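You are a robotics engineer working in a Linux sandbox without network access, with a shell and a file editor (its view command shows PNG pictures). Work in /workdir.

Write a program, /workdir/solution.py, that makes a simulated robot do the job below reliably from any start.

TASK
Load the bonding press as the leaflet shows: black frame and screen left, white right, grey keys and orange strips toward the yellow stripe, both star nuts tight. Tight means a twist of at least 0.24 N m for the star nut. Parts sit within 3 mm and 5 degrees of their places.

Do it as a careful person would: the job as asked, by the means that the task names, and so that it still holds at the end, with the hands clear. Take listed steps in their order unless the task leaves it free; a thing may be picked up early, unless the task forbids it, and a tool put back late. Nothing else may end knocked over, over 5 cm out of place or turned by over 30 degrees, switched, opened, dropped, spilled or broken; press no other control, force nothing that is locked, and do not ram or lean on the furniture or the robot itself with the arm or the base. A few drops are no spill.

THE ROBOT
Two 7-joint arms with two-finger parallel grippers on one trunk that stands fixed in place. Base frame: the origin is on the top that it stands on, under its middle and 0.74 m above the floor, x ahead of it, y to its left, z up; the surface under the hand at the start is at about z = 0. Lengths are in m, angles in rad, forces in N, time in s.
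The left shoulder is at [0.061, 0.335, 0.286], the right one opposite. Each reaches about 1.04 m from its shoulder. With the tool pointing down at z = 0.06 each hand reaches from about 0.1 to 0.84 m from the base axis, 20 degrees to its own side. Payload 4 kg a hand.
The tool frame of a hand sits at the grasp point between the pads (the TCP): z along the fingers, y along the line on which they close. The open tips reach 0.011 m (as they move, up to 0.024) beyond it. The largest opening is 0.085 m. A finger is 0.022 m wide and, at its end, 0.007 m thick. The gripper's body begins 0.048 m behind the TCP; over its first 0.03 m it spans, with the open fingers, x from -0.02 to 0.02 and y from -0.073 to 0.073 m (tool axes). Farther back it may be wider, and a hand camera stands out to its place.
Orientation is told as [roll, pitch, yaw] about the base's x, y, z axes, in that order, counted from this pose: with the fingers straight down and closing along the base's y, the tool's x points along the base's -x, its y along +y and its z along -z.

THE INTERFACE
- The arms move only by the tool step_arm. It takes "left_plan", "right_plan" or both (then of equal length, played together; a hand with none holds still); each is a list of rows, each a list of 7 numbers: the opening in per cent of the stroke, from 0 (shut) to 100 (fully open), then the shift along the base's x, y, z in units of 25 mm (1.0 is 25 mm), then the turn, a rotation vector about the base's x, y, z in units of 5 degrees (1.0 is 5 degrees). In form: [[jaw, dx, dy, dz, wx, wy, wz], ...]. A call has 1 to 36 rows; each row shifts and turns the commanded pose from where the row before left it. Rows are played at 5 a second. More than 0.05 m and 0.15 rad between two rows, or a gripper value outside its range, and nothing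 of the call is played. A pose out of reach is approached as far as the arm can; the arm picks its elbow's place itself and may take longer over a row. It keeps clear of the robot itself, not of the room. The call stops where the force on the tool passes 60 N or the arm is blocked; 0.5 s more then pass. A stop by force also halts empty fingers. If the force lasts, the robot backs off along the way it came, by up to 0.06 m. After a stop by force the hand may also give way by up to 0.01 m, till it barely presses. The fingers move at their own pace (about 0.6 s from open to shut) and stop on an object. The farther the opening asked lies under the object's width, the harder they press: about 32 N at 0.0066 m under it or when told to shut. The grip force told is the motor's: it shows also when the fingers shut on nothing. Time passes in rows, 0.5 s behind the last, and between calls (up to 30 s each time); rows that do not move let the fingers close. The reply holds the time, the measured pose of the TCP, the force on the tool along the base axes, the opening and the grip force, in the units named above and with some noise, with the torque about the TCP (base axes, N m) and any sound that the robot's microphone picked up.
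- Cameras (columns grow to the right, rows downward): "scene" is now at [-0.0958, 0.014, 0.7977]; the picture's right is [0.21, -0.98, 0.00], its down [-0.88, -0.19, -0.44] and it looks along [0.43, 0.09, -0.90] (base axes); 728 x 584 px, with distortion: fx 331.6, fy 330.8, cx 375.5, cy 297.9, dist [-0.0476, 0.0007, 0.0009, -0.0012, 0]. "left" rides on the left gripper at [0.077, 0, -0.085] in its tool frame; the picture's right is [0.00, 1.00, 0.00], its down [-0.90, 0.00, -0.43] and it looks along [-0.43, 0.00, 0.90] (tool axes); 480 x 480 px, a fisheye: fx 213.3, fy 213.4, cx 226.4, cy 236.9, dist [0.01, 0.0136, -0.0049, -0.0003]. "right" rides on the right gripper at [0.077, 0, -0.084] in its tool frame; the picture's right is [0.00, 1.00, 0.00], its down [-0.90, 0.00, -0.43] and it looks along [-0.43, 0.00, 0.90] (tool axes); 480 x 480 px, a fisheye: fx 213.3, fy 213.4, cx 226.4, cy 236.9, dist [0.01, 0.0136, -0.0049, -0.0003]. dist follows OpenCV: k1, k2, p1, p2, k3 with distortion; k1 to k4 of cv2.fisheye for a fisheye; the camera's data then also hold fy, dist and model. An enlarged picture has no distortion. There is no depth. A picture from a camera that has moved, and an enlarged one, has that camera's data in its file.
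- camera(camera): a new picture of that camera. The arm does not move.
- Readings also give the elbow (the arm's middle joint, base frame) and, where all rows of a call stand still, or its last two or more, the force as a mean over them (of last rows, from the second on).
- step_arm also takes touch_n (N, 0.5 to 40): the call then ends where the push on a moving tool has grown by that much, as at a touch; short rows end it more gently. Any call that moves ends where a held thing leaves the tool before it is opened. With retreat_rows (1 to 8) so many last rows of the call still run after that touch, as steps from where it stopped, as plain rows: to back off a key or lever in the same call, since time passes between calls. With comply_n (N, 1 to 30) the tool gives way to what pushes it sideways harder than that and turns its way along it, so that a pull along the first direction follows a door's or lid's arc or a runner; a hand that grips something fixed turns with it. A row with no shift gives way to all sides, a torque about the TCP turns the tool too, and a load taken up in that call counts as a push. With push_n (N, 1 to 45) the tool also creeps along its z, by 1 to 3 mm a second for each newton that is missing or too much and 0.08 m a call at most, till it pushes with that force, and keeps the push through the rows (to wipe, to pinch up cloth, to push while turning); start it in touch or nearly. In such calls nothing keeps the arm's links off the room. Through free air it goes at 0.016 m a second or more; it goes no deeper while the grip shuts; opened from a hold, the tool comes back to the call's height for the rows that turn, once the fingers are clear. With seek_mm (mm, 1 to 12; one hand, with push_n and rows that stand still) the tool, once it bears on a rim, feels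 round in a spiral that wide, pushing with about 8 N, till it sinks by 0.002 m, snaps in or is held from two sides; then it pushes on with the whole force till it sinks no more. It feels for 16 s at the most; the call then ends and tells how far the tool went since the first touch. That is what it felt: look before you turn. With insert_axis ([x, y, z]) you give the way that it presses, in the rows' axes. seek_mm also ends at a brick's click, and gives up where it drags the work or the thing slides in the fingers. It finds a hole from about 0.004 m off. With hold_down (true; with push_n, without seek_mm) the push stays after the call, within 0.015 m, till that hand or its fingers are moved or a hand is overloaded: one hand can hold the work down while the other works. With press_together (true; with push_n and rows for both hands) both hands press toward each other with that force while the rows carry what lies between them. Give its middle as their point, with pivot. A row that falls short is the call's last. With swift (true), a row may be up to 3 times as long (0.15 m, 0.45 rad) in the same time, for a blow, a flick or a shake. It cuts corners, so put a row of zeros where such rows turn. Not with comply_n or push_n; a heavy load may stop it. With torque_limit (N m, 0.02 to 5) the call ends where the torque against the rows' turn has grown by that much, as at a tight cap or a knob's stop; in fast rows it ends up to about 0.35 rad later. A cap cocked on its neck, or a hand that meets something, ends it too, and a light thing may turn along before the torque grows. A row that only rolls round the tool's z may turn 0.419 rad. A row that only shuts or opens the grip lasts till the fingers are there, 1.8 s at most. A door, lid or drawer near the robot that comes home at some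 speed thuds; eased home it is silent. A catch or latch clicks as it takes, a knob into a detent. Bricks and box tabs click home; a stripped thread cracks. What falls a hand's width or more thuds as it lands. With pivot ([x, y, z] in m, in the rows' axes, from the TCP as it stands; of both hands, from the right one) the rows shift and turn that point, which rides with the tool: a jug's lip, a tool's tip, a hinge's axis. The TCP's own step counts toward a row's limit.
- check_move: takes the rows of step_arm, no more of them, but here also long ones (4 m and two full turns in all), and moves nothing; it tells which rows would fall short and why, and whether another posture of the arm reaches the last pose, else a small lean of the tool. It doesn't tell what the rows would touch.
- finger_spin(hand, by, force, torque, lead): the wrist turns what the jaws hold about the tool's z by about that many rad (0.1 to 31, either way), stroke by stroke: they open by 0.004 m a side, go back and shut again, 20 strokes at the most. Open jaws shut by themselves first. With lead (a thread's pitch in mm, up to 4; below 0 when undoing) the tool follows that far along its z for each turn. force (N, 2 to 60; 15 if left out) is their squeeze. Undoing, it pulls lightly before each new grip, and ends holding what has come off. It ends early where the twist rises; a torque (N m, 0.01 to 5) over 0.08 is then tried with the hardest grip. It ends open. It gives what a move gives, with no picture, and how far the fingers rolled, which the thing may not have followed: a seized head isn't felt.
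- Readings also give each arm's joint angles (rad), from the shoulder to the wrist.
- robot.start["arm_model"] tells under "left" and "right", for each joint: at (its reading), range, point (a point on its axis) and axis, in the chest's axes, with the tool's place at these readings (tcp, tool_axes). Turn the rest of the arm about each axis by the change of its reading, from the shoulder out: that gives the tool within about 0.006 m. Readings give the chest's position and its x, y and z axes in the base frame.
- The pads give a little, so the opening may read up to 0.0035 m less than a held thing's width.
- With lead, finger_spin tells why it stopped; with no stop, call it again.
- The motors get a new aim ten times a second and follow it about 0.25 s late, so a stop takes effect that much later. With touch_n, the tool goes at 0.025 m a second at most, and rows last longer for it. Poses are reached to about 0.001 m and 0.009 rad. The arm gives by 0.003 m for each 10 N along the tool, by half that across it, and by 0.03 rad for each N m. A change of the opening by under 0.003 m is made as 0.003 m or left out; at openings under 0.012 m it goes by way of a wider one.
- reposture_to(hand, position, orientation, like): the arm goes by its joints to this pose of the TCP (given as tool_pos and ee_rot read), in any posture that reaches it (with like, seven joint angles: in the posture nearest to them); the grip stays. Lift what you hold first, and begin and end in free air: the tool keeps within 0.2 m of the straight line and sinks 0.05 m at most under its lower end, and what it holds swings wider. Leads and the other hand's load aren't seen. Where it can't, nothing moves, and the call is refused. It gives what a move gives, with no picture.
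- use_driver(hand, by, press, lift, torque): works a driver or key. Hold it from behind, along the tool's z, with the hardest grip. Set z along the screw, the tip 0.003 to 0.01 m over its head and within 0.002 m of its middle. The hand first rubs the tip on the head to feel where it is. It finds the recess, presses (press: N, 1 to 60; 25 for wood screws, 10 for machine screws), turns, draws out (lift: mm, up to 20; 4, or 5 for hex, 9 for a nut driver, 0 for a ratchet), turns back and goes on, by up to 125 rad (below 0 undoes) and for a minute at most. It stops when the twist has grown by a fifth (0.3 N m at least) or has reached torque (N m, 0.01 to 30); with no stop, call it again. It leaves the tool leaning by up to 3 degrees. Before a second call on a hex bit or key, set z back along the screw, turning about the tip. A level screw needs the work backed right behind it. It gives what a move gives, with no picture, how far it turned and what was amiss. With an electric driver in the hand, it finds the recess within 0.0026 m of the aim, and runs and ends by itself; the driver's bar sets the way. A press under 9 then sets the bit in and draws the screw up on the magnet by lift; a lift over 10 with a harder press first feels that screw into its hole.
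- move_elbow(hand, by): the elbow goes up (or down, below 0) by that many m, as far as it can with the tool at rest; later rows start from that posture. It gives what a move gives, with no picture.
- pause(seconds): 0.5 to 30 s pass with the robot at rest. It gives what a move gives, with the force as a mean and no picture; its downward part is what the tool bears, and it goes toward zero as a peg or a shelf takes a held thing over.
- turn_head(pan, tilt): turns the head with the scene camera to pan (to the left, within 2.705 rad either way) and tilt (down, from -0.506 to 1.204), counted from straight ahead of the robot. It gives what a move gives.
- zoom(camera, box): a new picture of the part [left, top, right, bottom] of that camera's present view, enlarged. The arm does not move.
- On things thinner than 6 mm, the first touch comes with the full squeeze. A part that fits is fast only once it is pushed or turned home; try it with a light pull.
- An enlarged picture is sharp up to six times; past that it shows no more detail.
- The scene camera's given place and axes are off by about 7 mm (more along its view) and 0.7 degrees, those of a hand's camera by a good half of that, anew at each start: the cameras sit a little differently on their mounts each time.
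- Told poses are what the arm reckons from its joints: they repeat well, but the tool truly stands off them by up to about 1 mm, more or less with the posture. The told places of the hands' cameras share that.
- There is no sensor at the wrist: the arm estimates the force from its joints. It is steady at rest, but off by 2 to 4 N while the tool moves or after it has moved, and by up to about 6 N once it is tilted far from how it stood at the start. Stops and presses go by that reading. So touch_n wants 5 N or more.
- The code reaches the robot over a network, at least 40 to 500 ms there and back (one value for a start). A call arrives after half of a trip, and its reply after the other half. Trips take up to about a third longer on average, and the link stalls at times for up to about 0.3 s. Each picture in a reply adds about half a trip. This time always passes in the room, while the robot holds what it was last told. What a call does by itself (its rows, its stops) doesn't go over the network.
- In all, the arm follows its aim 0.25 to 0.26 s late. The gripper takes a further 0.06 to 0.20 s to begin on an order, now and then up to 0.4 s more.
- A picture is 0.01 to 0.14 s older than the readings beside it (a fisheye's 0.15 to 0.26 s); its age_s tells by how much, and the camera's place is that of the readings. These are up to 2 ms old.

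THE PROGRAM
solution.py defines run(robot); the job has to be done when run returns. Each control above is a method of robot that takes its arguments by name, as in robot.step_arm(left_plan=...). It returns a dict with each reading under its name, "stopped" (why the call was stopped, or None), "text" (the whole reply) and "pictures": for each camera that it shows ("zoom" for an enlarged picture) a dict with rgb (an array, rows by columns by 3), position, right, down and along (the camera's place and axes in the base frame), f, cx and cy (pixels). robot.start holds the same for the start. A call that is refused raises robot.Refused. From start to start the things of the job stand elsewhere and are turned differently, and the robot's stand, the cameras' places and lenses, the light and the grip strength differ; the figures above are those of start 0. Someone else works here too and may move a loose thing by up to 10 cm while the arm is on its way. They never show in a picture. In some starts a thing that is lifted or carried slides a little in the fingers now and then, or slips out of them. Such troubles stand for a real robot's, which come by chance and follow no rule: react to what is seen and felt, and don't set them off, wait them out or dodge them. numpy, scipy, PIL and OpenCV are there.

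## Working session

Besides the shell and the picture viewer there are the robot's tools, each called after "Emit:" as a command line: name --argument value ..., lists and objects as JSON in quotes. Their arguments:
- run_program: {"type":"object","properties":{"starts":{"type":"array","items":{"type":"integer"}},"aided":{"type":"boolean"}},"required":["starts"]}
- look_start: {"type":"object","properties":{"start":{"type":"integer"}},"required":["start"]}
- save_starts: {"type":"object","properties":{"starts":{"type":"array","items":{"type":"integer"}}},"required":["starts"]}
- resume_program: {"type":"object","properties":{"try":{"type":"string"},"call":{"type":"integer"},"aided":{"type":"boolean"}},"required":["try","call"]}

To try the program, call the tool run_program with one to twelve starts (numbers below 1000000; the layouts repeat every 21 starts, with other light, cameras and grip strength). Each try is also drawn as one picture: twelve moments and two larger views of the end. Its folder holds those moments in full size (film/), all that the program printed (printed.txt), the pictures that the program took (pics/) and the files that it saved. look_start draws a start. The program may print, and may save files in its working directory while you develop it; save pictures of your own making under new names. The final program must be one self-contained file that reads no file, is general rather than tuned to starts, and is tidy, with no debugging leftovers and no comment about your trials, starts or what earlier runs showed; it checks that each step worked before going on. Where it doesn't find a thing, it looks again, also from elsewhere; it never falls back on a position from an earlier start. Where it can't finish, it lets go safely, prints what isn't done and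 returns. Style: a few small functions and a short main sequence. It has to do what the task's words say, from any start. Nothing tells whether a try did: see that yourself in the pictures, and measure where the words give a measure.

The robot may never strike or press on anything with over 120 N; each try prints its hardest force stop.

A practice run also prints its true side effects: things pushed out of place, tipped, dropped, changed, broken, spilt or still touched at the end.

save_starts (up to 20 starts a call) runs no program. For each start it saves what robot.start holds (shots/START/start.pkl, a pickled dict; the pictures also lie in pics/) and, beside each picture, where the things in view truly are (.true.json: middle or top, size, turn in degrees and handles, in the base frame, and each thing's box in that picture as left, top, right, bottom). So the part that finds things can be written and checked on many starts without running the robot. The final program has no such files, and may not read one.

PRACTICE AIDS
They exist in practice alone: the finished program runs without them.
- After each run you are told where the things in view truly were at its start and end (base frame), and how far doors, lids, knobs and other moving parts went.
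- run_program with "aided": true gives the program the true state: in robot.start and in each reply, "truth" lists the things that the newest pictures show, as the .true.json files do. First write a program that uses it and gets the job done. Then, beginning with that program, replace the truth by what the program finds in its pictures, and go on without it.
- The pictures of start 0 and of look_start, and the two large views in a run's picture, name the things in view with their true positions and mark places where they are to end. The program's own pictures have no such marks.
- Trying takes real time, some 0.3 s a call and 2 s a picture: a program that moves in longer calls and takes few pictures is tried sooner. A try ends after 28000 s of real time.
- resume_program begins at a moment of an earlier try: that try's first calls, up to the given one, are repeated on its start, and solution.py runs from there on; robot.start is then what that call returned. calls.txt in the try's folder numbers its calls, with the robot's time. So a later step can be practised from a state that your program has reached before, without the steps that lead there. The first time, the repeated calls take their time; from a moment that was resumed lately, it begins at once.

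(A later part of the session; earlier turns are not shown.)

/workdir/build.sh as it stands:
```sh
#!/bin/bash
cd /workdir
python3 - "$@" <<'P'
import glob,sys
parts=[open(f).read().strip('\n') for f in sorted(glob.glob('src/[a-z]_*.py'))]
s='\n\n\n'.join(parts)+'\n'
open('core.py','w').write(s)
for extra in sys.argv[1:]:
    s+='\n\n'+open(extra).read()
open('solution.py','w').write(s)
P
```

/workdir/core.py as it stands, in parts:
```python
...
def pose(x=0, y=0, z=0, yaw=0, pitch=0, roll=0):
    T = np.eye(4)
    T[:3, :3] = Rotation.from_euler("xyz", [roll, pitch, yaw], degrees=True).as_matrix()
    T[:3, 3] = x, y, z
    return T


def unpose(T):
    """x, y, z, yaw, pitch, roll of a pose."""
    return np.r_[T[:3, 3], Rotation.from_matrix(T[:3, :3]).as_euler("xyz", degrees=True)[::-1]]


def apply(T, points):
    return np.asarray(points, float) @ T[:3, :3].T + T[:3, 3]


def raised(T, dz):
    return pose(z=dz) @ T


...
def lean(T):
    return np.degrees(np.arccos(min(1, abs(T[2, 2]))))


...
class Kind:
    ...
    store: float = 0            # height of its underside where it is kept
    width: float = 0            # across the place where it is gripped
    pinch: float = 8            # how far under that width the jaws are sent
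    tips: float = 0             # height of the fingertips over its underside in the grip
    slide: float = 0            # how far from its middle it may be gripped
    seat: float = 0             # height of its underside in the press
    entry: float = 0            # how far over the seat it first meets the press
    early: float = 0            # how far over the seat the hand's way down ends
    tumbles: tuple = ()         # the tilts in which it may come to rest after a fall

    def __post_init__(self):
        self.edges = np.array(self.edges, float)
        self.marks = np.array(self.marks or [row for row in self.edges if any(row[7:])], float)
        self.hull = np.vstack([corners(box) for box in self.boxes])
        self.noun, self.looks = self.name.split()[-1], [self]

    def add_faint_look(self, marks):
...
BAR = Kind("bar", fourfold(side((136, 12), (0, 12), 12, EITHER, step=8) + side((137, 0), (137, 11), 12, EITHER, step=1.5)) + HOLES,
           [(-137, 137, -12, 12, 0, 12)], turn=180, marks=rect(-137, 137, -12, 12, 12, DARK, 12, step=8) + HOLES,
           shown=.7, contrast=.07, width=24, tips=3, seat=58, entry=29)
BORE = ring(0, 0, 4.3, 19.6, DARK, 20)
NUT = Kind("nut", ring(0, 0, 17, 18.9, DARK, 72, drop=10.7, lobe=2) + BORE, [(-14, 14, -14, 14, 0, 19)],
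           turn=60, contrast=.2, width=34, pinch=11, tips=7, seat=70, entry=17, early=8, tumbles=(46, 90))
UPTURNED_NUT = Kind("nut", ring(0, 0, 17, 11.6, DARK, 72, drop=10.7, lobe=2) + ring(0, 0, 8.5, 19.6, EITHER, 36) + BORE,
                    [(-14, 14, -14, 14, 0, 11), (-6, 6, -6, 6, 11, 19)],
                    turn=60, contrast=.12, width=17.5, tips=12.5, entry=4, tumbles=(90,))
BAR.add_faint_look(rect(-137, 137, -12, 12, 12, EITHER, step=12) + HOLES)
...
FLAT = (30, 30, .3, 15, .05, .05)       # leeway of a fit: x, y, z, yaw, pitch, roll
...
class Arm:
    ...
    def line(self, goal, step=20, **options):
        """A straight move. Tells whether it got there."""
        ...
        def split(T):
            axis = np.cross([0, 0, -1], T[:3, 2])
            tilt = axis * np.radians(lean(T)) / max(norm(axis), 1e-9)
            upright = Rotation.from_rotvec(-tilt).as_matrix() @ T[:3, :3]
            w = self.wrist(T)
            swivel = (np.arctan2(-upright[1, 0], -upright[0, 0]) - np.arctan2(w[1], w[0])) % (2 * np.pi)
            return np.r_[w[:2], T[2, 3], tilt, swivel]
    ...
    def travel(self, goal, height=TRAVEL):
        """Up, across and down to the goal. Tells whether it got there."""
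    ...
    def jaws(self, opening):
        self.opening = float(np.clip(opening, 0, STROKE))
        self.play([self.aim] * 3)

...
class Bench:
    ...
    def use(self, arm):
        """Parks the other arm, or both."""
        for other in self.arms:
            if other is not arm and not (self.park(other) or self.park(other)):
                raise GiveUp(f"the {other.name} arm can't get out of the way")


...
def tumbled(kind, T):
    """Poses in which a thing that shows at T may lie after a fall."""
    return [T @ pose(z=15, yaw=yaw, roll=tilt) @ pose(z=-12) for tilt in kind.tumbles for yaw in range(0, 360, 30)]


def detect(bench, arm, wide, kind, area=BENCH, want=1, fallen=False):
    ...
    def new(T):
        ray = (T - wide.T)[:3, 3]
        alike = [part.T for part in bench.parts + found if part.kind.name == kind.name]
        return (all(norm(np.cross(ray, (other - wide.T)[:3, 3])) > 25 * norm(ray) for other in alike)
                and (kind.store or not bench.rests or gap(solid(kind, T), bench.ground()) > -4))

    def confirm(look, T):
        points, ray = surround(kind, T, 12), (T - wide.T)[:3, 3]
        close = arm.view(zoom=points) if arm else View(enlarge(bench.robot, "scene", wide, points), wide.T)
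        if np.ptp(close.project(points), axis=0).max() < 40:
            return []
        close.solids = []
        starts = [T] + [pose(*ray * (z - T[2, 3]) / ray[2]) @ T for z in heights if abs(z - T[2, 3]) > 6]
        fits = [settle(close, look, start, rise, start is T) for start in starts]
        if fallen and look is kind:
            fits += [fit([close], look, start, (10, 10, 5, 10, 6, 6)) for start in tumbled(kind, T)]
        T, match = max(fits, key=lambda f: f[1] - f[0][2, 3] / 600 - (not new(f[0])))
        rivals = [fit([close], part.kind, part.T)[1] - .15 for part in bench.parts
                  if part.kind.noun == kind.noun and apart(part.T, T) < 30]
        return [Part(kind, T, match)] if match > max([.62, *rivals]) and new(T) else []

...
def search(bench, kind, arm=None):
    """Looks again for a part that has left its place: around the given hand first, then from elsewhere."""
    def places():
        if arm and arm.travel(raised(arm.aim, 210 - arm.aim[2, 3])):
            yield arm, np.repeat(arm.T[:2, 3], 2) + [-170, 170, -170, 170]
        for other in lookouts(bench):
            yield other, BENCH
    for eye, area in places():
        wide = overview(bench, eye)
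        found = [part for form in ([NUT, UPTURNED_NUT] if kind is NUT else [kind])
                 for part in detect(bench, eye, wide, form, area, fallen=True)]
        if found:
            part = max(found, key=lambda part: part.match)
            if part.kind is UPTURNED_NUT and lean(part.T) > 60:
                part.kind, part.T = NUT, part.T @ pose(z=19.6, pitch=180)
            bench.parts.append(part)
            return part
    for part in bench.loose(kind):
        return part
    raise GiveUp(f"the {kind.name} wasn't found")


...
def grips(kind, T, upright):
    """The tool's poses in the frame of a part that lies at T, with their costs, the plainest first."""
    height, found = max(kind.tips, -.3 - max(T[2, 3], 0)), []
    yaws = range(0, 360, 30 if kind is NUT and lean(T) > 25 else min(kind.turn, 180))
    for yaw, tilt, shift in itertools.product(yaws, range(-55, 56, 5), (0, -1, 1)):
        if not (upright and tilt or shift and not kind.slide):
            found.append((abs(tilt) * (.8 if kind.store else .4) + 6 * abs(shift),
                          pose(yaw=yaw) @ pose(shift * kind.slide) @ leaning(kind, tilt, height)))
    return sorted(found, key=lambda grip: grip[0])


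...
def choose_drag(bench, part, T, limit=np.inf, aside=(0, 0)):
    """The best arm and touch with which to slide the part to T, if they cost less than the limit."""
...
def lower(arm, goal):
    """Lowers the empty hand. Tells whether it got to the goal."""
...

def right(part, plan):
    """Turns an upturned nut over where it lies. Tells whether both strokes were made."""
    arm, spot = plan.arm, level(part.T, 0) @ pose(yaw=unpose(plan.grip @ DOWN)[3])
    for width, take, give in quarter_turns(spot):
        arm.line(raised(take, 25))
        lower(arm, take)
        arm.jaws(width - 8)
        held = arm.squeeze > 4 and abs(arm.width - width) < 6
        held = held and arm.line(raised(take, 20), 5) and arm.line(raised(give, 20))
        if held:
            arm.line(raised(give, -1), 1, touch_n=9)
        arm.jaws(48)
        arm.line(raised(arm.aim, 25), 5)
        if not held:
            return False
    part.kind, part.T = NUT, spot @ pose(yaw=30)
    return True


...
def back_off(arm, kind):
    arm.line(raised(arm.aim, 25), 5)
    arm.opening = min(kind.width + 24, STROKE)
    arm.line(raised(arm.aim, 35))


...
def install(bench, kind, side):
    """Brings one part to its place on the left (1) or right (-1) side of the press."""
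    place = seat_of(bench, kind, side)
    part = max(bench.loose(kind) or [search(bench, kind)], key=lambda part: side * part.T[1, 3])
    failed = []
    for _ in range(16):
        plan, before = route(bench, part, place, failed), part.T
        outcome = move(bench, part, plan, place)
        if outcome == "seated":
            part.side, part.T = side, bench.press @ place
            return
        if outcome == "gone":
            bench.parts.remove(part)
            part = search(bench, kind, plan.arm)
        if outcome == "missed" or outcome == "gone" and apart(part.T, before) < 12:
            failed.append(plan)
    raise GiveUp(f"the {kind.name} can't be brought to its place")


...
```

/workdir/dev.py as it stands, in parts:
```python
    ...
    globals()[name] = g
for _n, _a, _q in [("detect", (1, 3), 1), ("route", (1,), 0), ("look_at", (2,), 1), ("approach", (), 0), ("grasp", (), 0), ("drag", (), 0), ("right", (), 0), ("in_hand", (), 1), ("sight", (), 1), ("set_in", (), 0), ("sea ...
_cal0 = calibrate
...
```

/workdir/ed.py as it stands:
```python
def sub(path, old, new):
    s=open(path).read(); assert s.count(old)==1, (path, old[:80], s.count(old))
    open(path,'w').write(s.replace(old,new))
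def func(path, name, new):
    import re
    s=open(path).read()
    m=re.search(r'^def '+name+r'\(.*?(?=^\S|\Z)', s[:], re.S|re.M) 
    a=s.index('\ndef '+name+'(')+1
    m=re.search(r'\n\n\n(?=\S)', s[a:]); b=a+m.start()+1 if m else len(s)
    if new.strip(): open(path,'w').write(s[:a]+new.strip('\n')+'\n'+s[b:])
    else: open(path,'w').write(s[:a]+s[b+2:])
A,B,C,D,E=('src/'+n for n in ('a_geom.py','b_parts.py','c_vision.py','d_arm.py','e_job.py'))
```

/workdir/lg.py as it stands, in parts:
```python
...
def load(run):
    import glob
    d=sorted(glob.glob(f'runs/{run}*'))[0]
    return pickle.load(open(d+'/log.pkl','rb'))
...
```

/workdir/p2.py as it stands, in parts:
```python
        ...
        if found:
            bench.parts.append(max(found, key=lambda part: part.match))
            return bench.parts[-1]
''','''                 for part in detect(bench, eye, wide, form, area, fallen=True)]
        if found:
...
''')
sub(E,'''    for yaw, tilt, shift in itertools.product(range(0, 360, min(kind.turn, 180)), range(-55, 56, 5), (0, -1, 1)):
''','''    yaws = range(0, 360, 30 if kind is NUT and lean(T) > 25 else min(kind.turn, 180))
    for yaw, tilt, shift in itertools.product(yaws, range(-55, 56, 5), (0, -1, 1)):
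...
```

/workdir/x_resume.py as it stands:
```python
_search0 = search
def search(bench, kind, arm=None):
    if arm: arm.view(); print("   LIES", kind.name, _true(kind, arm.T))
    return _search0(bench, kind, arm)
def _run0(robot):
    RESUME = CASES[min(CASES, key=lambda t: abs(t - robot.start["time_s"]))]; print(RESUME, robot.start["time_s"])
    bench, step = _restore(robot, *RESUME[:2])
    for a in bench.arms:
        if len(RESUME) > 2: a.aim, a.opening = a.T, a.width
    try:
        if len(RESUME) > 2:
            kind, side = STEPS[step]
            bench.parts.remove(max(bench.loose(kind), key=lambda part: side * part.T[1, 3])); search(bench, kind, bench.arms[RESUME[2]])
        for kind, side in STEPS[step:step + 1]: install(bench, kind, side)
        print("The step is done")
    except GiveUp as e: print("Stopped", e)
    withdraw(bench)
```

Emit:
resume_program --try "027_start11" --call 784 --aided true

```text
start 11: the program ran to its end; ended at 2055 s after 495 calls; force stops 0; side effects: none; picture: runs/029_start11/film.png
truly, at the start (base frame, m): alignment mould middle [0.257, 0.474, 0.014], turned -113.0 degrees; black phone frame middle [0.229, 0.152, 0.017], turned -91.0 degrees; black front screen middle [0.377, 0.242, 0.016], turned 89.0 degrees; silicone pad middle [0.233, -0.278, 0.017], turned -92.0 degrees; pressure block middle [0.388, -0.263, 0.01], turned -90.0 degrees; alignment mould middle [0.147, -0.538, 0.014], turned 152.0 degrees; white phone frame middle [0.231, 0.246, 0.017], turned 89.0 degrees; white front screen middle [0.375, 0.148, 0.016], turned -91.0 degrees; silicone pad middle [0.229, -0.372, 0.017], turned -92.0 degrees; pressure block middle [0.387, -0.424, 0.01], turned 165.0 degrees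; bridge bar middle [0.405, -0.075, 0.006], turned -93.0 degrees; star nut middle [0.191, 0.352, 0.01], turned 15.0 degrees; star nut middle [0.482, -0.484, 0.01], turned 41.0 degrees; sealed cragfil carton middle [0.621, -0.355, 0.052], turned -89.0 degrees; sealed cragfil carton middle [0.617, -0.485, 0.052], turned -92.0 degrees; press leaflet middle [0.592, -0.056, 0.133], turned -88.0 degrees
truly, at the end (base frame, m): alignment mould middle [0.258, 0.002, 0.03], turned -90.0 degrees; black phone frame middle [0.258, 0.002, 0.027], turned -90.0 degrees; black front screen middle [0.259, 0.002, 0.031], turned -90.0 degrees; silicone pad middle [0.259, 0.002, 0.036], turned -90.0 degrees; pressure block middle [0.259, 0.001, 0.048], turned -90.0 degrees; alignment mould middle [0.258, -0.102, 0.03], turned -90.0 degrees; white phone frame middle [0.258, -0.102, 0.027], turned -90.0 degrees; white front screen middle [0.259, -0.102, 0.031], turned -90.0 degrees; silicone pad middle [0.259, -0.102, 0.035], turned -90.0 degrees; pressure block middle [0.259, -0.103, 0.048], turned -90.0 degrees; bridge bar middle [0.259, -0.05, 0.064], turned -90.0 degrees; star nut middle [0.373, 0.079, 0.017], turned -159.0 degrees; star nut middle [0.482, -0.484, 0.01], turned 41.0 degrees; ribbed mat rest middle [0.231, -0.325, 0.007], turned -92.0 degrees; ribbed screen rest middle [0.3, 0.197, 0.007], turned -91.0 degrees; sealed cragfil carton middle [0.617, -0.485, 0.052], turned -92.0 degrees
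.]>
 [1027] look_at <nut [ 375.31   69.19   17.93 -158.62   45.05   89.81]> -> None q=0.59/216 #83 truth [373  79  17] -159.0 t90
 [1027] approach -> gone
   LIES nut truth [373  79  17] -159.0 t90
 [1155] detect left nut -> [<nut [ 377.59   72.66   21.45 -156.78  -14.     90.61]>] q=0.76/172 #151
 [1171] search nut -> <nut [ 377.59   72.66   21.45 -156.78  -14.     90.61]>
 [1171] route <nut [ 377.59   72.66   21.45 -156.78  -14.     90.61]> -> <left cost 117 grip [ -4.72   8.17  30.42 -60.   -50.     0.  ] to [135.  90.   0. 150.]>
 [1175] look_at <nut [ 377.59   72.66   21.45 -156.78  -14.     90.61]> -> None q=0.50/216 #160 truth [373  79  17] -159.0 t90
 [1175] approach -> gone
   LIES nut truth [373  79  17] -159.0 t90
 [1248] detect right nut -> [<nut [ 376.14   67.09   18.78 -154.1   -16.6    88.02]>] q=0.92/172 #193
 [1262] search nut -> <nut [ 376.14   67.09   18.78 -154.1   -16.6    88.02]>
Stopped the nut can't be brought to its place
END [2054.8, 1263] real 605 s cpu 312
```

```bash
cd /workdir; grep -E "detect|route|look_at|grasp|approach" runs/028_start2/printed.txt | head -12 | cut -c1-200; echo; grep -E "detect|route|look_at|grasp|approach" runs/029_start11/printed.txt | head -30 | cut -c1-200
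```

```text
 [831] detect left nut -> [<nut [333.52  89.14   4.86  20.07  -0.    -0.02]>] q=0.82/474 #4
 [841] route <nut [333.52  89.14   4.86  20.07  -0.    -0.02]> -> <left cost 0 grip [   0.      0.     30.32 -120.     -0.      0.  ] to [  0.  122.4  70.   -0. ]>
 [845] look_at <nut [334.    88.68   5.21  20.02   0.     0.01]> -> view q=0.81/110 #10 truth [334  89  15] 50.0 t0
 [848] look_at <nut [333.59  88.47   4.91  20.05  -0.     0.03]> -> view q=0.87/109 #11 truth [334  89  15] 50.0 t0
 [848] approach -> there
 [851] grasp -> True
 [886] look_at <nut [258.25 -27.11  69.89  82.91  -0.     0.  ]> -> view q=0.80/2 #19 truth [258 -28  80] -7.0 t0

 [815] detect left nut -> [<nut [ 376.3    71.     24.64 -157.27  -10.78   88.57]>] q=0.66/312 #19
 [829] route <nut [ 376.3    71.     24.64 -157.27  -10.78   88.57]> -> <right cost 66 grip [  0.     9.44  30.42 -90.   -50.     0.  ] to [ 130.68 -213.37    0.      0.1 ]>
 [834] look_at <nut [ 373.8    69.29   13.93 -157.52  -39.96   86.75]> -> view q=0.66/216 #27 truth [373  79  18] -159.0 t90
 [834] approach -> moved
 [834] route <nut [ 373.8    69.29   13.93 -157.52  -39.96   86.75]> -> <right cost 95 grip [   4.72    8.17   30.42 -120.    -50.      0.  ] to [135.   0.   0.  30.]>
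 [839] look_at <nut [ 375.84   70.35   14.74 -156.16  -37.75   85.26]> -> view q=0.61/108 #28 truth [373  79  18] -159.0 t90
 [842] look_at <nut [ 377.87   71.36   21.72 -159.34   -3.1    85.95]> -> view q=0.63/108 #29 truth [373  79  18] -159.0 t90
 [842] approach -> moved
 [842] route <nut [ 377.87   71.36   21.72 -159.34   -3.1    85.95]> -> <right cost 63 grip [  0.     9.44  30.42 -90.   -50.     0.  ] to [ 130.68 -213.37    0.      0.1 ]>
 [847] look_at <nut [ 377.36   70.96   18.38 -155.85  -38.57   84.81]> -> view q=0.65/108 #30 truth [373  79  18] -159.0 t90
 [847] approach -> moved
 [847] route <nut [ 377.36   70.96   18.38 -155.85  -38.57   84.81]> -> <right cost 75 grip [   4.72    8.17   30.42 -120.    -50.      0.  ] to [135.   0.   0.  30.]>
 [852] look_at <nut [ 377.25   71.19   18.03 -156.51  -37.5    85.11]> -> view q=0.68/108 #31 truth [373  79  18] -159.0 t90
 [855] look_at <nut [ 376.1    70.78   17.07 -155.99  -39.67   84.85]> -> view q=0.65/108 #32 truth [373  79  18] -159.0 t90
 [855] approach -> there
 [858] grasp -> False
 [858] route <nut [ 376.1    70.78   17.07 -155.99  -39.67   84.85]> -> <right cost 92 grip [ 4.72  8.17 30.42 60.   50.    0.  ] to [135.   0.   0.  30.]>
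 [864] look_at <nut [ 375.86   69.55   18.59 -158.16  -74.24   89.6 ]> -> view q=0.89/4 #33 truth [373  79  18] -159.0 t90
 [864] approach -> moved
 [864] route <nut [ 375.86   69.55   18.59 -158.16  -74.24   89.6 ]> -> <right cost 99 grip [ 9.44  0.   30.42  0.   50.    0.  ] to [135.   0.   0.  90.]>
 [869] look_at <nut [ 375.28   69.15   18.26 -158.99  -74.25   90.57]> -> view q=0.85/2 #34 truth [373  79  18] -159.0 t90
 [872] look_at <nut [ 375.24   69.13   18.48 -158.49  -74.19   89.8 ]> -> view q=0.64/108 #35 truth [373  79  18] -159.0 t90
 [872] approach -> there
 [875] grasp -> False
 [875] route <nut [ 375.24   69.13   18.48 -158.49  -74.19   89.8 ]> -> <right cost 111 grip [  9.44  -0.    30.42 180.   -50.     0.  ] to [135.   0.   0.  90.]>
 [881] look_at <nut [ 375.24   69.13   18.48 -158.49  -74.19   89.8 ]> -> None q=0.67/216 #36 truth [373  79  17] -159.0 t90
 [881] approach -> gone
 [943] detect right nut -> [<nut [ 375.92   69.04   16.89 -156.47  -15.51   90.2 ]>] q=0.94/172 #63
 [957] route <nut [ 375.92   69.04   16.89 -156.47  -15.51   90.2 ]> -> <right cost 112 grip [ 4.72  8.17 30.42 60.   50.    0.  ] to [135.   0.   0.  30.]>
 [961] look_at <nut [ 375.55   69.37   18.06 -158.57  -15.02   90.36]> -> view q=0.85/2 #71 truth [373  79  17] -159.0 t90
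```

```bash
cd /workdir && cat > t21.py <<'E'
# best fit of every confirming zoom: true (near p) and false
import sys,collections
from lg import *
for a in sys.argv[1:]:
    run,*p=a.split(','); p=np.array(p,float).reshape(-1,3); L=load(run); seen={}
    for f in L['fits']:
        if ('confirm' in f['who'] or 'first_good' in f['who'] and 'look_at' not in f['who'] and 'in_hand' not in f['who']) and f['leeway']!=FLAT and not L['pics'][f['v'][0]]['lens'].get('model') :
            key=(f['v'][0],f['kind'],lean(f['T'])>35)
            if key not in seen or f['q']>seen[key]['q']: seen[key]=f
    R=collections.defaultdict(list)
    for (i,k,t),f in seen.items():
        v=L['pics'][i]['T'][:3,3]; c=apply(f['T'],[0,0,10]); ray=c-v
        d=min(norm(np.cross(ray,q-v))/norm(ray) for q in p)
        R[k,'tumbled' if t else 'flat','TRUE' if d<15 else 'false'].append((f['q'],i,np.rint(unpose(f['T'])).astype(int)))
    print(run)
    for k in sorted(R): print('  ',*k,len(R[k]),' '.join(f"{q:.2f}#{i}"+(str(u[[0,1,2]]) if q>.62 and k[2]=='false' else '') for q,i,u in sorted(R[k],key=lambda r:-r[0])[:6]))
E
python3 t21.py 028_start2,334,89,15,259,-557,10 029_start11,373,79,18,482,-484,10
```

```text
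028_start2
   nut flat false 2 0.19#1 0.18#2
   nut tumbled false 2 0.40#1 0.22#2
   nut faint flat TRUE 1 0.82#4
   nut faint flat false 1 0.36#3
   upturned nut flat false 2 0.21#5 0.19#6
   upturned nut tumbled false 2 0.26#5 0.26#6
   upturned nut faint flat TRUE 1 0.46#7
   upturned nut faint flat false 2 0.37#8 0.36#9
   upturned nut faint tumbled TRUE 1 0.35#7
   upturned nut faint tumbled false 1 0.20#8
029_start11
   nut flat TRUE 11 0.51#63 0.42#151 0.42#193 0.39#118 0.37#1 0.24#103
   nut flat false 22 0.57#121 0.35#163 0.32#104 0.30#3 0.29#2 0.29#49
   nut tumbled TRUE 11 0.76#151 0.72#63 0.66#19 0.63#193 0.57#118 0.44#1
   nut tumbled false 22 0.46#135 0.43#137 0.43#119 0.42#4 0.42#88 0.42#164
   nut faint flat TRUE 2 0.42#8 0.37#167
   nut faint flat false 30 0.47#105 0.45#140 0.44#168 0.44#182 0.44#50 0.44#5
   nut faint tumbled TRUE 1 0.27#167
   nut faint tumbled false 9 0.52#7 0.38#168 0.36#52 0.35#140 0.34#106 0.32#89
   upturned nut flat TRUE 11 0.48#125 0.48#64 0.47#194 0.40#9 0.34#154 0.29#111
   upturned nut flat false 38 0.59#155 0.57#152 0.48#153 0.43#57 0.40#109 0.37#185
   upturned nut tumbled TRUE 12 0.59#64 0.59#41 0.58#194 0.57#125 0.50#55 0.50#9
   upturned nut tumbled false 37 0.51#170 0.49#155 0.48#11 0.45#56 0.45#152 0.45#22
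   upturned nut faint flat false 50 0.62#156 0.58#113 0.55#58 0.55#16 0.52#157 0.51#158
   upturned nut faint tumbled false 3 0.31#46 0.30#14 0.25#13
```

```bash
cd /workdir && cat > p3.py <<'E'
from ed import *
sub(E,'''    yaws = range(0, 360, 30 if kind is NUT and lean(T) > 25 else min(kind.turn, 180))
    for yaw, tilt, shift in itertools.product(yaws, range(-55, 56, 5), (0, -1, 1)):
''','''    for yaw, tilt, shift in itertools.product(range(0, 360, min(kind.turn, 180)), range(-55, 56, 5), (0, -1, 1)):
''')
sub(E,'''            part = max(found, key=lambda part: part.match)
            if part.kind is UPTURNED_NUT and lean(part.T) > 60:
                part.kind, part.T = NUT, part.T @ pose(z=19.6, pitch=180)
            bench.parts.append(part)
            return part
''','''            bench.parts.append(max(found, key=lambda part: part.match))
            return bench.parts[-1]
''')
sub(E,'''    return [T @ pose(z=15, yaw=yaw, roll=tilt) @ pose(z=-12) for tilt in kind.tumbles for yaw in range(0, 360, 30)]
''','''    middle = .6 * kind.hull[:, 2].max()
    return [T @ pose(z=middle + 3, yaw=yaw, roll=tilt) @ pose(z=-middle, yaw=spin) for tilt, spin in kind.tumbles
            for yaw in range(0, 360, 180 if kind is BAR else 30)]
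''')
sub(B,"the tilts in which it may come to rest after a fall","tilts and turns about its own z in which it may come to rest after a fall")
sub(B,"tumbles=(46, 90))","tumbles=((46, 0), (90, 0), (90, 30)))")
sub(B,"tumbles=(90,))","tumbles=((90, 0), (90, 30)))")
sub(B,"tips=3, seat=58, entry=29)","tips=3, seat=58, entry=29, tumbles=((90, 0),))")
sub(E,"if match > max([.62, *rivals]) and new(T)","if match > max([.62 if look is kind else .68, *rivals]) and new(T)")
sub(E,'''def right(part, plan):
''','''def topple(bench, part):
    """Pushes over a part that stands on its edge: a nut onto its head, the bar away from the posts.
    Gives the arm that did it."""
    kind, top = part.kind, part.kind.hull[:, 2].max()
    middle, way = apply(part.T, [0, 0, top / 2]), part.T[:3, 2] * [1, 1, 0]
    if kind is UPTURNED_NUT or kind is BAR and way @ (middle - bench.press[:3, 3]) < 0:
        way = -way
    part.T = pose(*middle - 30 * way + [0, 0, 6 - top])
    plan = choose_drag(bench, part, pose(*42 * way) @ part.T)
    if plan.arm:
        arm = plan.arm
        bench.use(arm)
        arm.jaws(0)
        if arm.travel(raised(part.T @ plan.grip, 40)) and lower(arm, part.T @ plan.grip):
            arm.line(pose(*42 * way) @ arm.aim, 3, touch_n=12)
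        back_off(arm, kind)
    return plan.arm


def right(part, plan):
''')
sub(E,'''    for _ in range(16):
        plan, before''','''    for _ in range(16):
        if lean(part.T) > 65:
            arm = topple(bench, part)
            bench.parts.remove(part)
            part = search(bench, kind, arm)
            continue
        plan, before''')
sub("dev.py",'("drag", (), 0),','("drag", (), 0), ("topple", (1,), 0),')
E
python3 p3.py; cat > x_cfg.py <<'E'
CASES = {1293.8: ("027_start2", 815, 0), 1034.7: ("027_start8", 743, 0), 1177.1: ("027_start5", 777, 0), 1086.4: ("027_start12", 774, 1),
         1249.1: ("027_start11", 768, 0), 1119.0: ("027_start3", 688, 1), 
E
grep -E "== bar|DROPPED" runs/027_start14/printed.txt | tail -2 | cut -c1-60
```

```text
== bar 0 at call [1139.2, 694]
   STOP [1171.7, 709] step_arm DROPPED the held thing left t
```

```bash
cd /workdir && echo '1171.7: ("027_start14", 694, 0)}' >> x_cfg.py && ./build.sh dev.py x_cfg.py x_resume.py && python3 -c "import solution"
```

```text
(no output)
```

Emit:
resume_program --try "027_start11" --call 784 --aided true

```text
start 11: the program ran to its end; ended at 1693 s after 158 calls; force stops 0; side effects: none; picture: runs/030_start11/film.png
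truly, at the start (base frame, m): alignment mould middle [0.257, 0.474, 0.014], turned -113.0 degrees; black phone frame middle [0.229, 0.152, 0.017], turned -91.0 degrees; black front screen middle [0.377, 0.242, 0.016], turned 89.0 degrees; silicone pad middle [0.233, -0.278, 0.017], turned -92.0 degrees; pressure block middle [0.388, -0.263, 0.01], turned -90.0 degrees; alignment mould middle [0.147, -0.538, 0.014], turned 152.0 degrees; white phone frame middle [0.231, 0.246, 0.017], turned 89.0 degrees; white front screen middle [0.375, 0.148, 0.016], turned -91.0 degrees; silicone pad middle [0.229, -0.372, 0.017], turned -92.0 degrees; pressure block middle [0.387, -0.424, 0.01], turned 165.0 degrees; bridge bar middle [0.405, -0.075, 0.006], turned -93.0 degrees; star nut middle [0.191, 0.352, 0.01], turned 15.0 degrees; star nut middle [0.482, -0.484, 0.01], turned 41.0 degrees; sealed cragfil carton middle [0.621, -0.355, 0.052], turned -89.0 degrees; sealed cragfil carton middle [0.617, -0.485, 0.052], turned -92.0 degrees; press leaflet middle [0.592, -0.056, 0.133], turned -88.0 degrees
truly, at the end (base frame, m): alignment mould middle [0.258, 0.002, 0.03], turned -90.0 degrees; black phone frame middle [0.258, 0.002, 0.027], turned -90.0 degrees; black front screen middle [0.259, 0.002, 0.031], turned -90.0 degrees; silicone pad middle [0.259, 0.002, 0.036], turned -90.0 degrees; pressure block middle [0.259, 0.001, 0.048], turned -90.0 degrees; alignment mould middle [0.258, -0.102, 0.03], turned -90.0 degrees; white phone frame middle [0.258, -0.102, 0.027], turned -90.0 degrees; white front screen middle [0.259, -0.102, 0.031], turned -90.0 degrees; silicone pad middle [0.259, -0.102, 0.035], turned -90.0 degrees; pressure block middle [0.259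, -0.103, 0.048], turned -90.0 degrees; bridge bar middle [0.259, -0.05, 0.064], turned -90.0 degrees; star nut middle [0.258, 0.072, 0.08], turned -118.0 degrees; star nut middle [0.482, -0.484, 0.01], turned 41.0 degrees; ribbed mat rest middle [0.231, -0.325, 0.007], turned -92.0 degrees; ribbed screen rest middle [0.3, 0.197, 0.007], turned -91.0 degrees; sealed cragfil carton middle [0.617, -0.485, 0.052], turned -92.0 degrees
08] 12.566 5 [0.2574, 0.0721, 0.1061] [0.072, 0.824, -1.332, 2.166, 1.004, 1.023, 2.911] [0.13, -0.28, 0.01] None
   SPIN [1664.4, 909] 8.744 5 [0.2574, 0.0724, 0.1058] [0.131, 0.663, -1.133, 2.182, 0.867, 0.834, 2.122] [0.08, -0.24, 0.1] the twist at the wrist rose to the torque asked for
      jaws 0: width 35.1 squeeze 25.1 z 105.7 F [-1.0, -1.0, 0.7] tq before -0.06
      jaws 48: width 48.4 squeeze 0.1 z 105.7 F [-1.8, -0.6, -2.8] tq before 0.41
 [917] resists -> True q=0.77/10 #33 truth [258  72  80] -118.0 t0 [33.1, 33.1, 33.2, 33.2, 32.4, 32.5, 32.5, 32.4]
      jaws 42: width 42.1 squeeze 0.1 z 105.7 F [-1.9, -0.6, -2.9] tq before 0.05
 [922] look_at <nut [257.77  72.81  70.29 -27.62   0.02  -0.02]> -> view q=0.87/1 #34 truth [258  72  80] -118.0 t0
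 [924] sight -> [257.28 -49.75   0.16   0.05   0.01   0.01] q=0.91/1 #34
 [924] inspect -> seated truth [258  72  80] -118.0 t0 lies [  0.6    0.18   0.1  -27.68   0.    -0.03]
The step is done
END [1692.6, 926] real 172 s cpu 24
```

Emit:
resume_program --try "027_start14" --call 709 --aided true

```text
start 14: the program ran to its end; ended at 1434 s after 144 calls; force stops 0; side effects: none; picture: runs/031_start14/film.png
truly, at the start (base frame, m): alignment mould middle [0.301, 0.563, 0.014], turned 120.0 degrees; black phone frame middle [0.217, 0.265, 0.017], turned -95.0 degrees; black front screen middle [0.37, 0.348, 0.016], turned 85.0 degrees; silicone pad middle [0.243, -0.15, 0.017], turned -100.0 degrees; pressure block middle [0.388, -0.163, 0.01], turned -90.0 degrees; alignment mould middle [0.277, -0.411, 0.014], turned 145.0 degrees; white phone frame middle [0.224, 0.359, 0.017], turned 85.0 degrees; white front screen middle [0.362, 0.254, 0.016], turned -95.0 degrees; silicone pad middle [0.227, -0.243, 0.017], turned -100.0 degrees; pressure block middle [0.448, -0.266, 0.01], turned -87.0 degrees; bridge bar middle [0.417, 0.049, 0.006], turned -86.0 degrees; star nut middle [0.462, 0.448, 0.01], turned -114.0 degrees; star nut middle [0.414, -0.397, 0.01], turned 8.0 degrees; press leaflet middle [0.574, 0.043, 0.133], turned -92.0 degrees; sealed cragfil carton middle [0.621, -0.255, 0.052], turned -89.0 degrees; ribbed mat rest middle [0.235, -0.196, 0.007], turned -100.0 degrees
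truly, at the end (base frame, m): alignment mould middle [0.258, 0.102, 0.03], turned 90.0 degrees; black phone frame middle [0.258, 0.102, 0.027], turned -90.0 degrees; black front screen middle [0.258, 0.102, 0.031], turned -90.0 degrees; silicone pad middle [0.258, 0.102, 0.035], turned -90.0 degrees; pressure block middle [0.259, 0.102, 0.048], turned -90.0 degrees; alignment mould middle [0.258, -0.002, 0.03], turned 90.0 degrees; white phone frame middle [0.258, -0.002, 0.027], turned -90.0 degrees; white front screen middle [0.258, -0.003, 0.031], turned -90.0 degrees; silicone pad middle [0.259, -0.003, 0.035], turned -90.0 degrees; pressure block middle [0.259, -0.002, 0.048], turned -90.0 degrees; bridge bar middle [0.258, 0.051, 0.064], turned -90.0 degrees; star nut middle [0.462, 0.448, 0.01], turned -114.0 degrees; star nut middle [0.414, -0.397, 0.01], turned 8.0 degrees; ribbed screen rest middle [0.29, 0.307, 0.007], turned -95.0 degrees; ribbed mat rest middle [0.235, -0.196, 0.007], turned -100.0 degrees; sealed cragfil carton middle [0.617, -0.385, 0.052], turned -93.0 degrees
 52.59  58.27  89.85   0.01   0.  ]> -> view q=0.75/2 #39 truth [258  51  64] -90.0 t0
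 [821] sight -> [257.19  49.09   0.53  -0.03   0.01  -0.01] q=0.83/1 #39
 [821] inspect -> astray truth [258  51  64] -90.0 t0 lies [ 3.48  0.05 -0.26 -0.12 -0.01 -0.01]
 [821] route <bar [257.15  52.59  58.27  89.85   0.01   0.  ]> -> <left cost 0 grip [ 0.    0.   27.03  0.   -0.    0.  ] to [-0.  0. 58. 90.]>
 [828] look_at <bar [257.71  50.4   56.71  89.83   1.32  -0.78]> -> view q=0.78/74 #41 truth [258  51  64] -90.0 t0
 [831] look_at <bar [257.59  50.2   57.91  89.96   0.01  -0.  ]> -> view q=0.60/108 #42 truth [258  51  64] -90.0 t0
 [831] approach -> there
 [833] look_at <bar [257.62  50.52  58.56  89.9    0.     0.  ]> -> view q=0.61/108 #43 truth [258  51  64] -90.0 t0
 [835] sight -> [257.7   50.22   0.62   0.09   0.01   0.01] q=0.81/1 #43
 [835] inspect -> seated truth [258  51  64] -90.0 t0 lies [ 0.31  0.09 -0.06 -0.19  0.01 -0.01]
The step is done
END [1433.5, 838] real 145 s cpu 55
```

Emit:
resume_program --try "027_start5" --call 789 --aided true

```text
start 5: the program ran to its end; ended at 1207 s after 23 calls; force stops 0; side effects: none; picture: runs/032_start5/film.png
truly, at the start (base frame, m): alignment mould middle [0.179, 0.524, 0.014], turned -146.0 degrees; black phone frame middle [0.215, 0.259, 0.017], turned -90.0 degrees; black front screen middle [0.36, 0.354, 0.016], turned 90.0 degrees; silicone pad middle [0.219, -0.162, 0.017], turned -101.0 degrees; pressure block middle [0.446, -0.073, 0.01], turned -9.0 degrees; alignment mould middle [0.251, -0.442, 0.014], turned -42.0 degrees; white phone frame middle [0.214, 0.353, 0.017], turned 90.0 degrees; white front screen middle [0.361, 0.26, 0.016], turned -90.0 degrees; silicone pad middle [0.202, -0.254, 0.017], turned -101.0 degrees; pressure block middle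 [0.428, -0.245, 0.01], turned -101.0 degrees; bridge bar middle [0.372, 0.057, 0.006], turned -88.0 degrees; star nut middle [0.455, 0.508, 0.01], turned 151.0 degrees; star nut middle [0.37, -0.367, 0.01], turned -73.0 degrees; ribbed screen rest middle [0.284, 0.307, 0.007], turned -90.0 degrees; ribbed mat rest middle [0.211, -0.208, 0.007], turned -101.0 degrees; press leaflet middle [0.612, 0.063, 0.133], turned -93.0 degrees
truly, at the end (base frame, m): alignment mould middle [0.258, 0.102, 0.03], turned 90.0 degrees; black phone frame middle [0.258, 0.102, 0.027], turned -90.0 degrees; black front screen middle [0.258, 0.102, 0.031], turned -90.0 degrees; silicone pad middle [0.258, 0.101, 0.035], turned -90.0 degrees; pressure block middle [0.257, 0.102, 0.048], turned 90.0 degrees; alignment mould middle [0.258, -0.002, 0.03], turned -90.0 degrees; white phone frame middle [0.258, -0.002, 0.027], turned -90.0 degrees; white front screen middle [0.258, -0.002, 0.031], turned -90.0 degrees; silicone pad middle [0.258, -0.001, 0.035], turned -90.0 degrees; pressure block middle [0.257, -0.001, 0.048], turned -90.0 degrees; bridge bar middle [0.257, 0.049, 0.064], turned -90.0 degrees; star nut middle [0.364, 0.295, 0.015], turned 56.0 degrees; star nut middle [0.37, -0.367, 0.01], turned -73.0 degrees; ribbed screen rest middle [0.284, 0.307, 0.007], turned -90.0 degrees; ribbed mat rest middle [0.211, -0.208, 0.007], turned -101.0 degrees; sealed ampelvo carton middle [0.619, 0.49, 0.051], turned -88.0 degrees
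('027_start5', 777, 0) 1177.1
   LIES nut truth [364 295  15] 56.0 t180
 [787] detect left nut -> [<nut [220.01 331.72  66.49 -74.28 -25.89  55.53]>] q=0.72/184 #1
 [799] search nut -> <nut [220.01 331.72  66.49 -74.28 -25.89  55.53]>
== nut 1 at call [1200.8, 799]
Stopped no arm reaches the nut
END [1207.0, 800] real 24 s cpu 13
```

Emit:
resume_program --try "027_start12" --call 788 --aided true

```text
start 12: the program ran to its end; ended at 1150 s after 49 calls; force stops 0; side effects: none; picture: runs/033_start12/film.png
truly, at the start (base frame, m): alignment mould middle [0.138, 0.588, 0.014], turned -168.0 degrees; black phone frame middle [0.238, 0.356, 0.017], turned -91.0 degrees; black front screen middle [0.385, 0.447, 0.016], turned 89.0 degrees; silicone pad middle [0.209, -0.067, 0.017], turned -91.0 degrees; pressure block middle [0.37, -0.059, 0.01], turned -92.0 degrees; alignment mould middle [0.235, -0.387, 0.014], turned -176.0 degrees; white phone frame middle [0.239, 0.449, 0.017], turned 89.0 degrees; white front screen middle [0.384, 0.353, 0.016], turned -91.0 degrees; silicone pad middle [0.208, -0.161, 0.017], turned -91.0 degrees; pressure block middle [0.375, -0.178, 0.01], turned -162.0 degrees; bridge bar middle [0.408, 0.126, 0.006], turned -85.0 degrees; star nut middle [0.478, 0.564, 0.01], turned -82.0 degrees; star nut middle [0.452, -0.306, 0.01], turned -126.0 degrees; sealed ampelvo carton middle [0.611, 0.46, 0.051], turned -92.0 degrees; press leaflet middle [0.598, 0.129, 0.133], turned -89.0 degrees; ribbed mat rest middle [0.209, -0.114, 0.007], turned -91.0 degrees
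truly, at the end (base frame, m): alignment mould middle [0.258, 0.202, 0.03], turned 90.0 degrees; black phone frame middle [0.258, 0.202, 0.027], turned -90.0 degrees; black front screen middle [0.258, 0.202, 0.031], turned -90.0 degrees; silicone pad middle [0.259, 0.202, 0.035], turned -90.0 degrees; pressure block middle [0.257, 0.203, 0.048], turned -90.0 degrees; alignment mould middle [0.258, 0.098, 0.03], turned -90.0 degrees; white phone frame middle [0.258, 0.098, 0.027], turned -90.0 degrees; white front screen middle [0.258, 0.098, 0.031], turned -90.0 degrees; silicone pad middle [0.258, 0.099, 0.035], turned -90.0 degrees; pressure block middle [0.258, 0.099, 0.048], turned -90.0 degrees; bridge bar middle [0.258, 0.151, 0.064], turned -90.0 degrees; star nut middle [0.478, 0.564, 0.01], turned -82.0 degrees; star nut middle [0.452, -0.306, 0.01], turned -126.0 degrees; ribbed screen rest middle [0.309, 0.401, 0.007], turned -91.0 degrees; ribbed mat rest middle [0.209, -0.114, 0.007], turned -91.0 degrees; sealed cragfil carton middle [0.617, -0.285, 0.052], turned -93.0 degrees
.     0.  ]> -> view q=0.74/2 #6 truth [294 145  51] -88.0 t0
 [796] approach -> there
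      jaws 16: width 24.0 squeeze 30.5 z 72.2 F [-1.7, 2.2, 1.2] tq before 0.05
 [799] grasp -> True
 [806] in_hand -> [[  -1.39   -0.29   27.06    0.03    0.5  -179.85], [view, view]] q=0.62/30 #7
 [806] sight -> [257.71 150.21   0.15  -0.     0.     0.  ] q=0.79/1 #7
 [811] in_hand -> [[  -1.83   -0.07   30.68   -0.1     2.98 -179.85], [view, view]] q=0.64/30 #9
 [811] sight -> [257.46 150.22  -0.1   -0.06   0.    -0.01] q=0.77/1 #9
 [813] bear_down -> True short -2.1
 [813] set_in -> True
      jaws 32: width 31.6 squeeze 0.1 z 86.2 F [0.3, -0.5, 2.8] tq before 0.1
 [818] look_at <bar [257.62 152.08  56.26  89.9   -0.01  -0.  ]> -> view q=0.79/2 #11 truth [258 151  64] -90.0 t0
 [820] sight -> [257.4  150.28  -0.02  -0.04   0.     0.  ] q=0.84/1 #11
 [820] inspect -> seated truth [258 151  64] -90.0 t0 lies [ 1.81 -0.22 -1.72 -0.05 -0.   -0.  ]
The step is done
END [1150.2, 823] real 42 s cpu 11
```

```bash
cd /workdir && python3 lg.py 032_start5 a 3 1 1 0 1 2 3 4 5; python3 t21.py 032_start5,364,295,15,370,-367,10; python3 sum.py 030 | cut -c1-400; python3 sum.py 031 | cut -c1-400; grep -E "topple|search|LIES" runs/03[01]*/printed.txt | cut -c1-170
```

```text
032_start5
   nut flat false 1 0.17#1
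   nut tumbled false 1 0.72#1[220 332  66]
   upturned nut flat TRUE 1 0.31#3
   upturned nut flat false 3 0.29#4 0.23#2 0.17#5
   upturned nut tumbled false 4 0.45#4 0.30#2 0.27#3 0.25#5
   upturned nut faint flat false 2 0.48#6 0.34#7
   upturned nut faint tumbled false 1 0.30#7
### runs/030_start11 ['END [1692.6, 926] real 172 s cpu 24']
### runs/031_start14 ['END [1433.5, 838] real 145 s cpu 55']
runs/030_start11/printed.txt:   LIES nut truth [373  79  18] -159.0 t90
runs/030_start11/printed.txt: [794] search nut -> <UPnut [368.38  88.45  16.44  21.37  14.12  89.5 ]>
runs/030_start11/printed.txt: [803] topple <UPnut [382.86  51.7    3.52   0.     0.     0.  ]> -> left
runs/030_start11/printed.txt:   LIES nut truth [368 109  15] 133.0 t180
runs/030_start11/printed.txt: [819] search nut -> <UPnut [366.64 109.44   7.6   42.88  -1.55  -0.01]>
runs/031_start14/printed.txt:   LIES bar truth [301  50  57] -92.0 t90
runs/031_start14/printed.txt: [757] search bar -> <bar [305.77  48.93  60.93 -91.92  -0.01  90.9 ]>
runs/031_start14/printed.txt: [765] topple <bar [269.79  50.13  54.84   0.     0.     0.  ]> -> left
runs/031_start14/printed.txt:   LIES bar truth [384  50   6] -91.0 t0
runs/031_start14/printed.txt: [773] search bar -> <bar [374.66  56.57  16.65  89.02  -0.51   5.52]>
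runs/031_start14/printed.txt:   LIES bar truth [430 -39   6] -91.0 t0
runs/031_start14/printed.txt: [788] search bar -> <bar [429.62 -39.33   1.87  89.79   0.01   0.  ]>Traceback (most recent call last):
  File "/workdir/sum.py", line 19, in <module>
    elif 'LIES' in l: ev.append('('+re.search(r' (t\d+|\?) ',l)[1]+')')
                                    ~~~~~~~~~~~~~~~~~~~~~~~~~~~^^^
TypeError: 'NoneType' object is not subscriptable
Traceback (most recent call last):
  File "/workdir/sum.py", line 19, in <module>
    elif 'LIES' in l: ev.append('('+re.search(r' (t\d+|\?) ',l)[1]+')')
                                    ~~~~~~~~~~~~~~~~~~~~~~~~~~~^^^
TypeError: 'NoneType' object is not subscriptable
```

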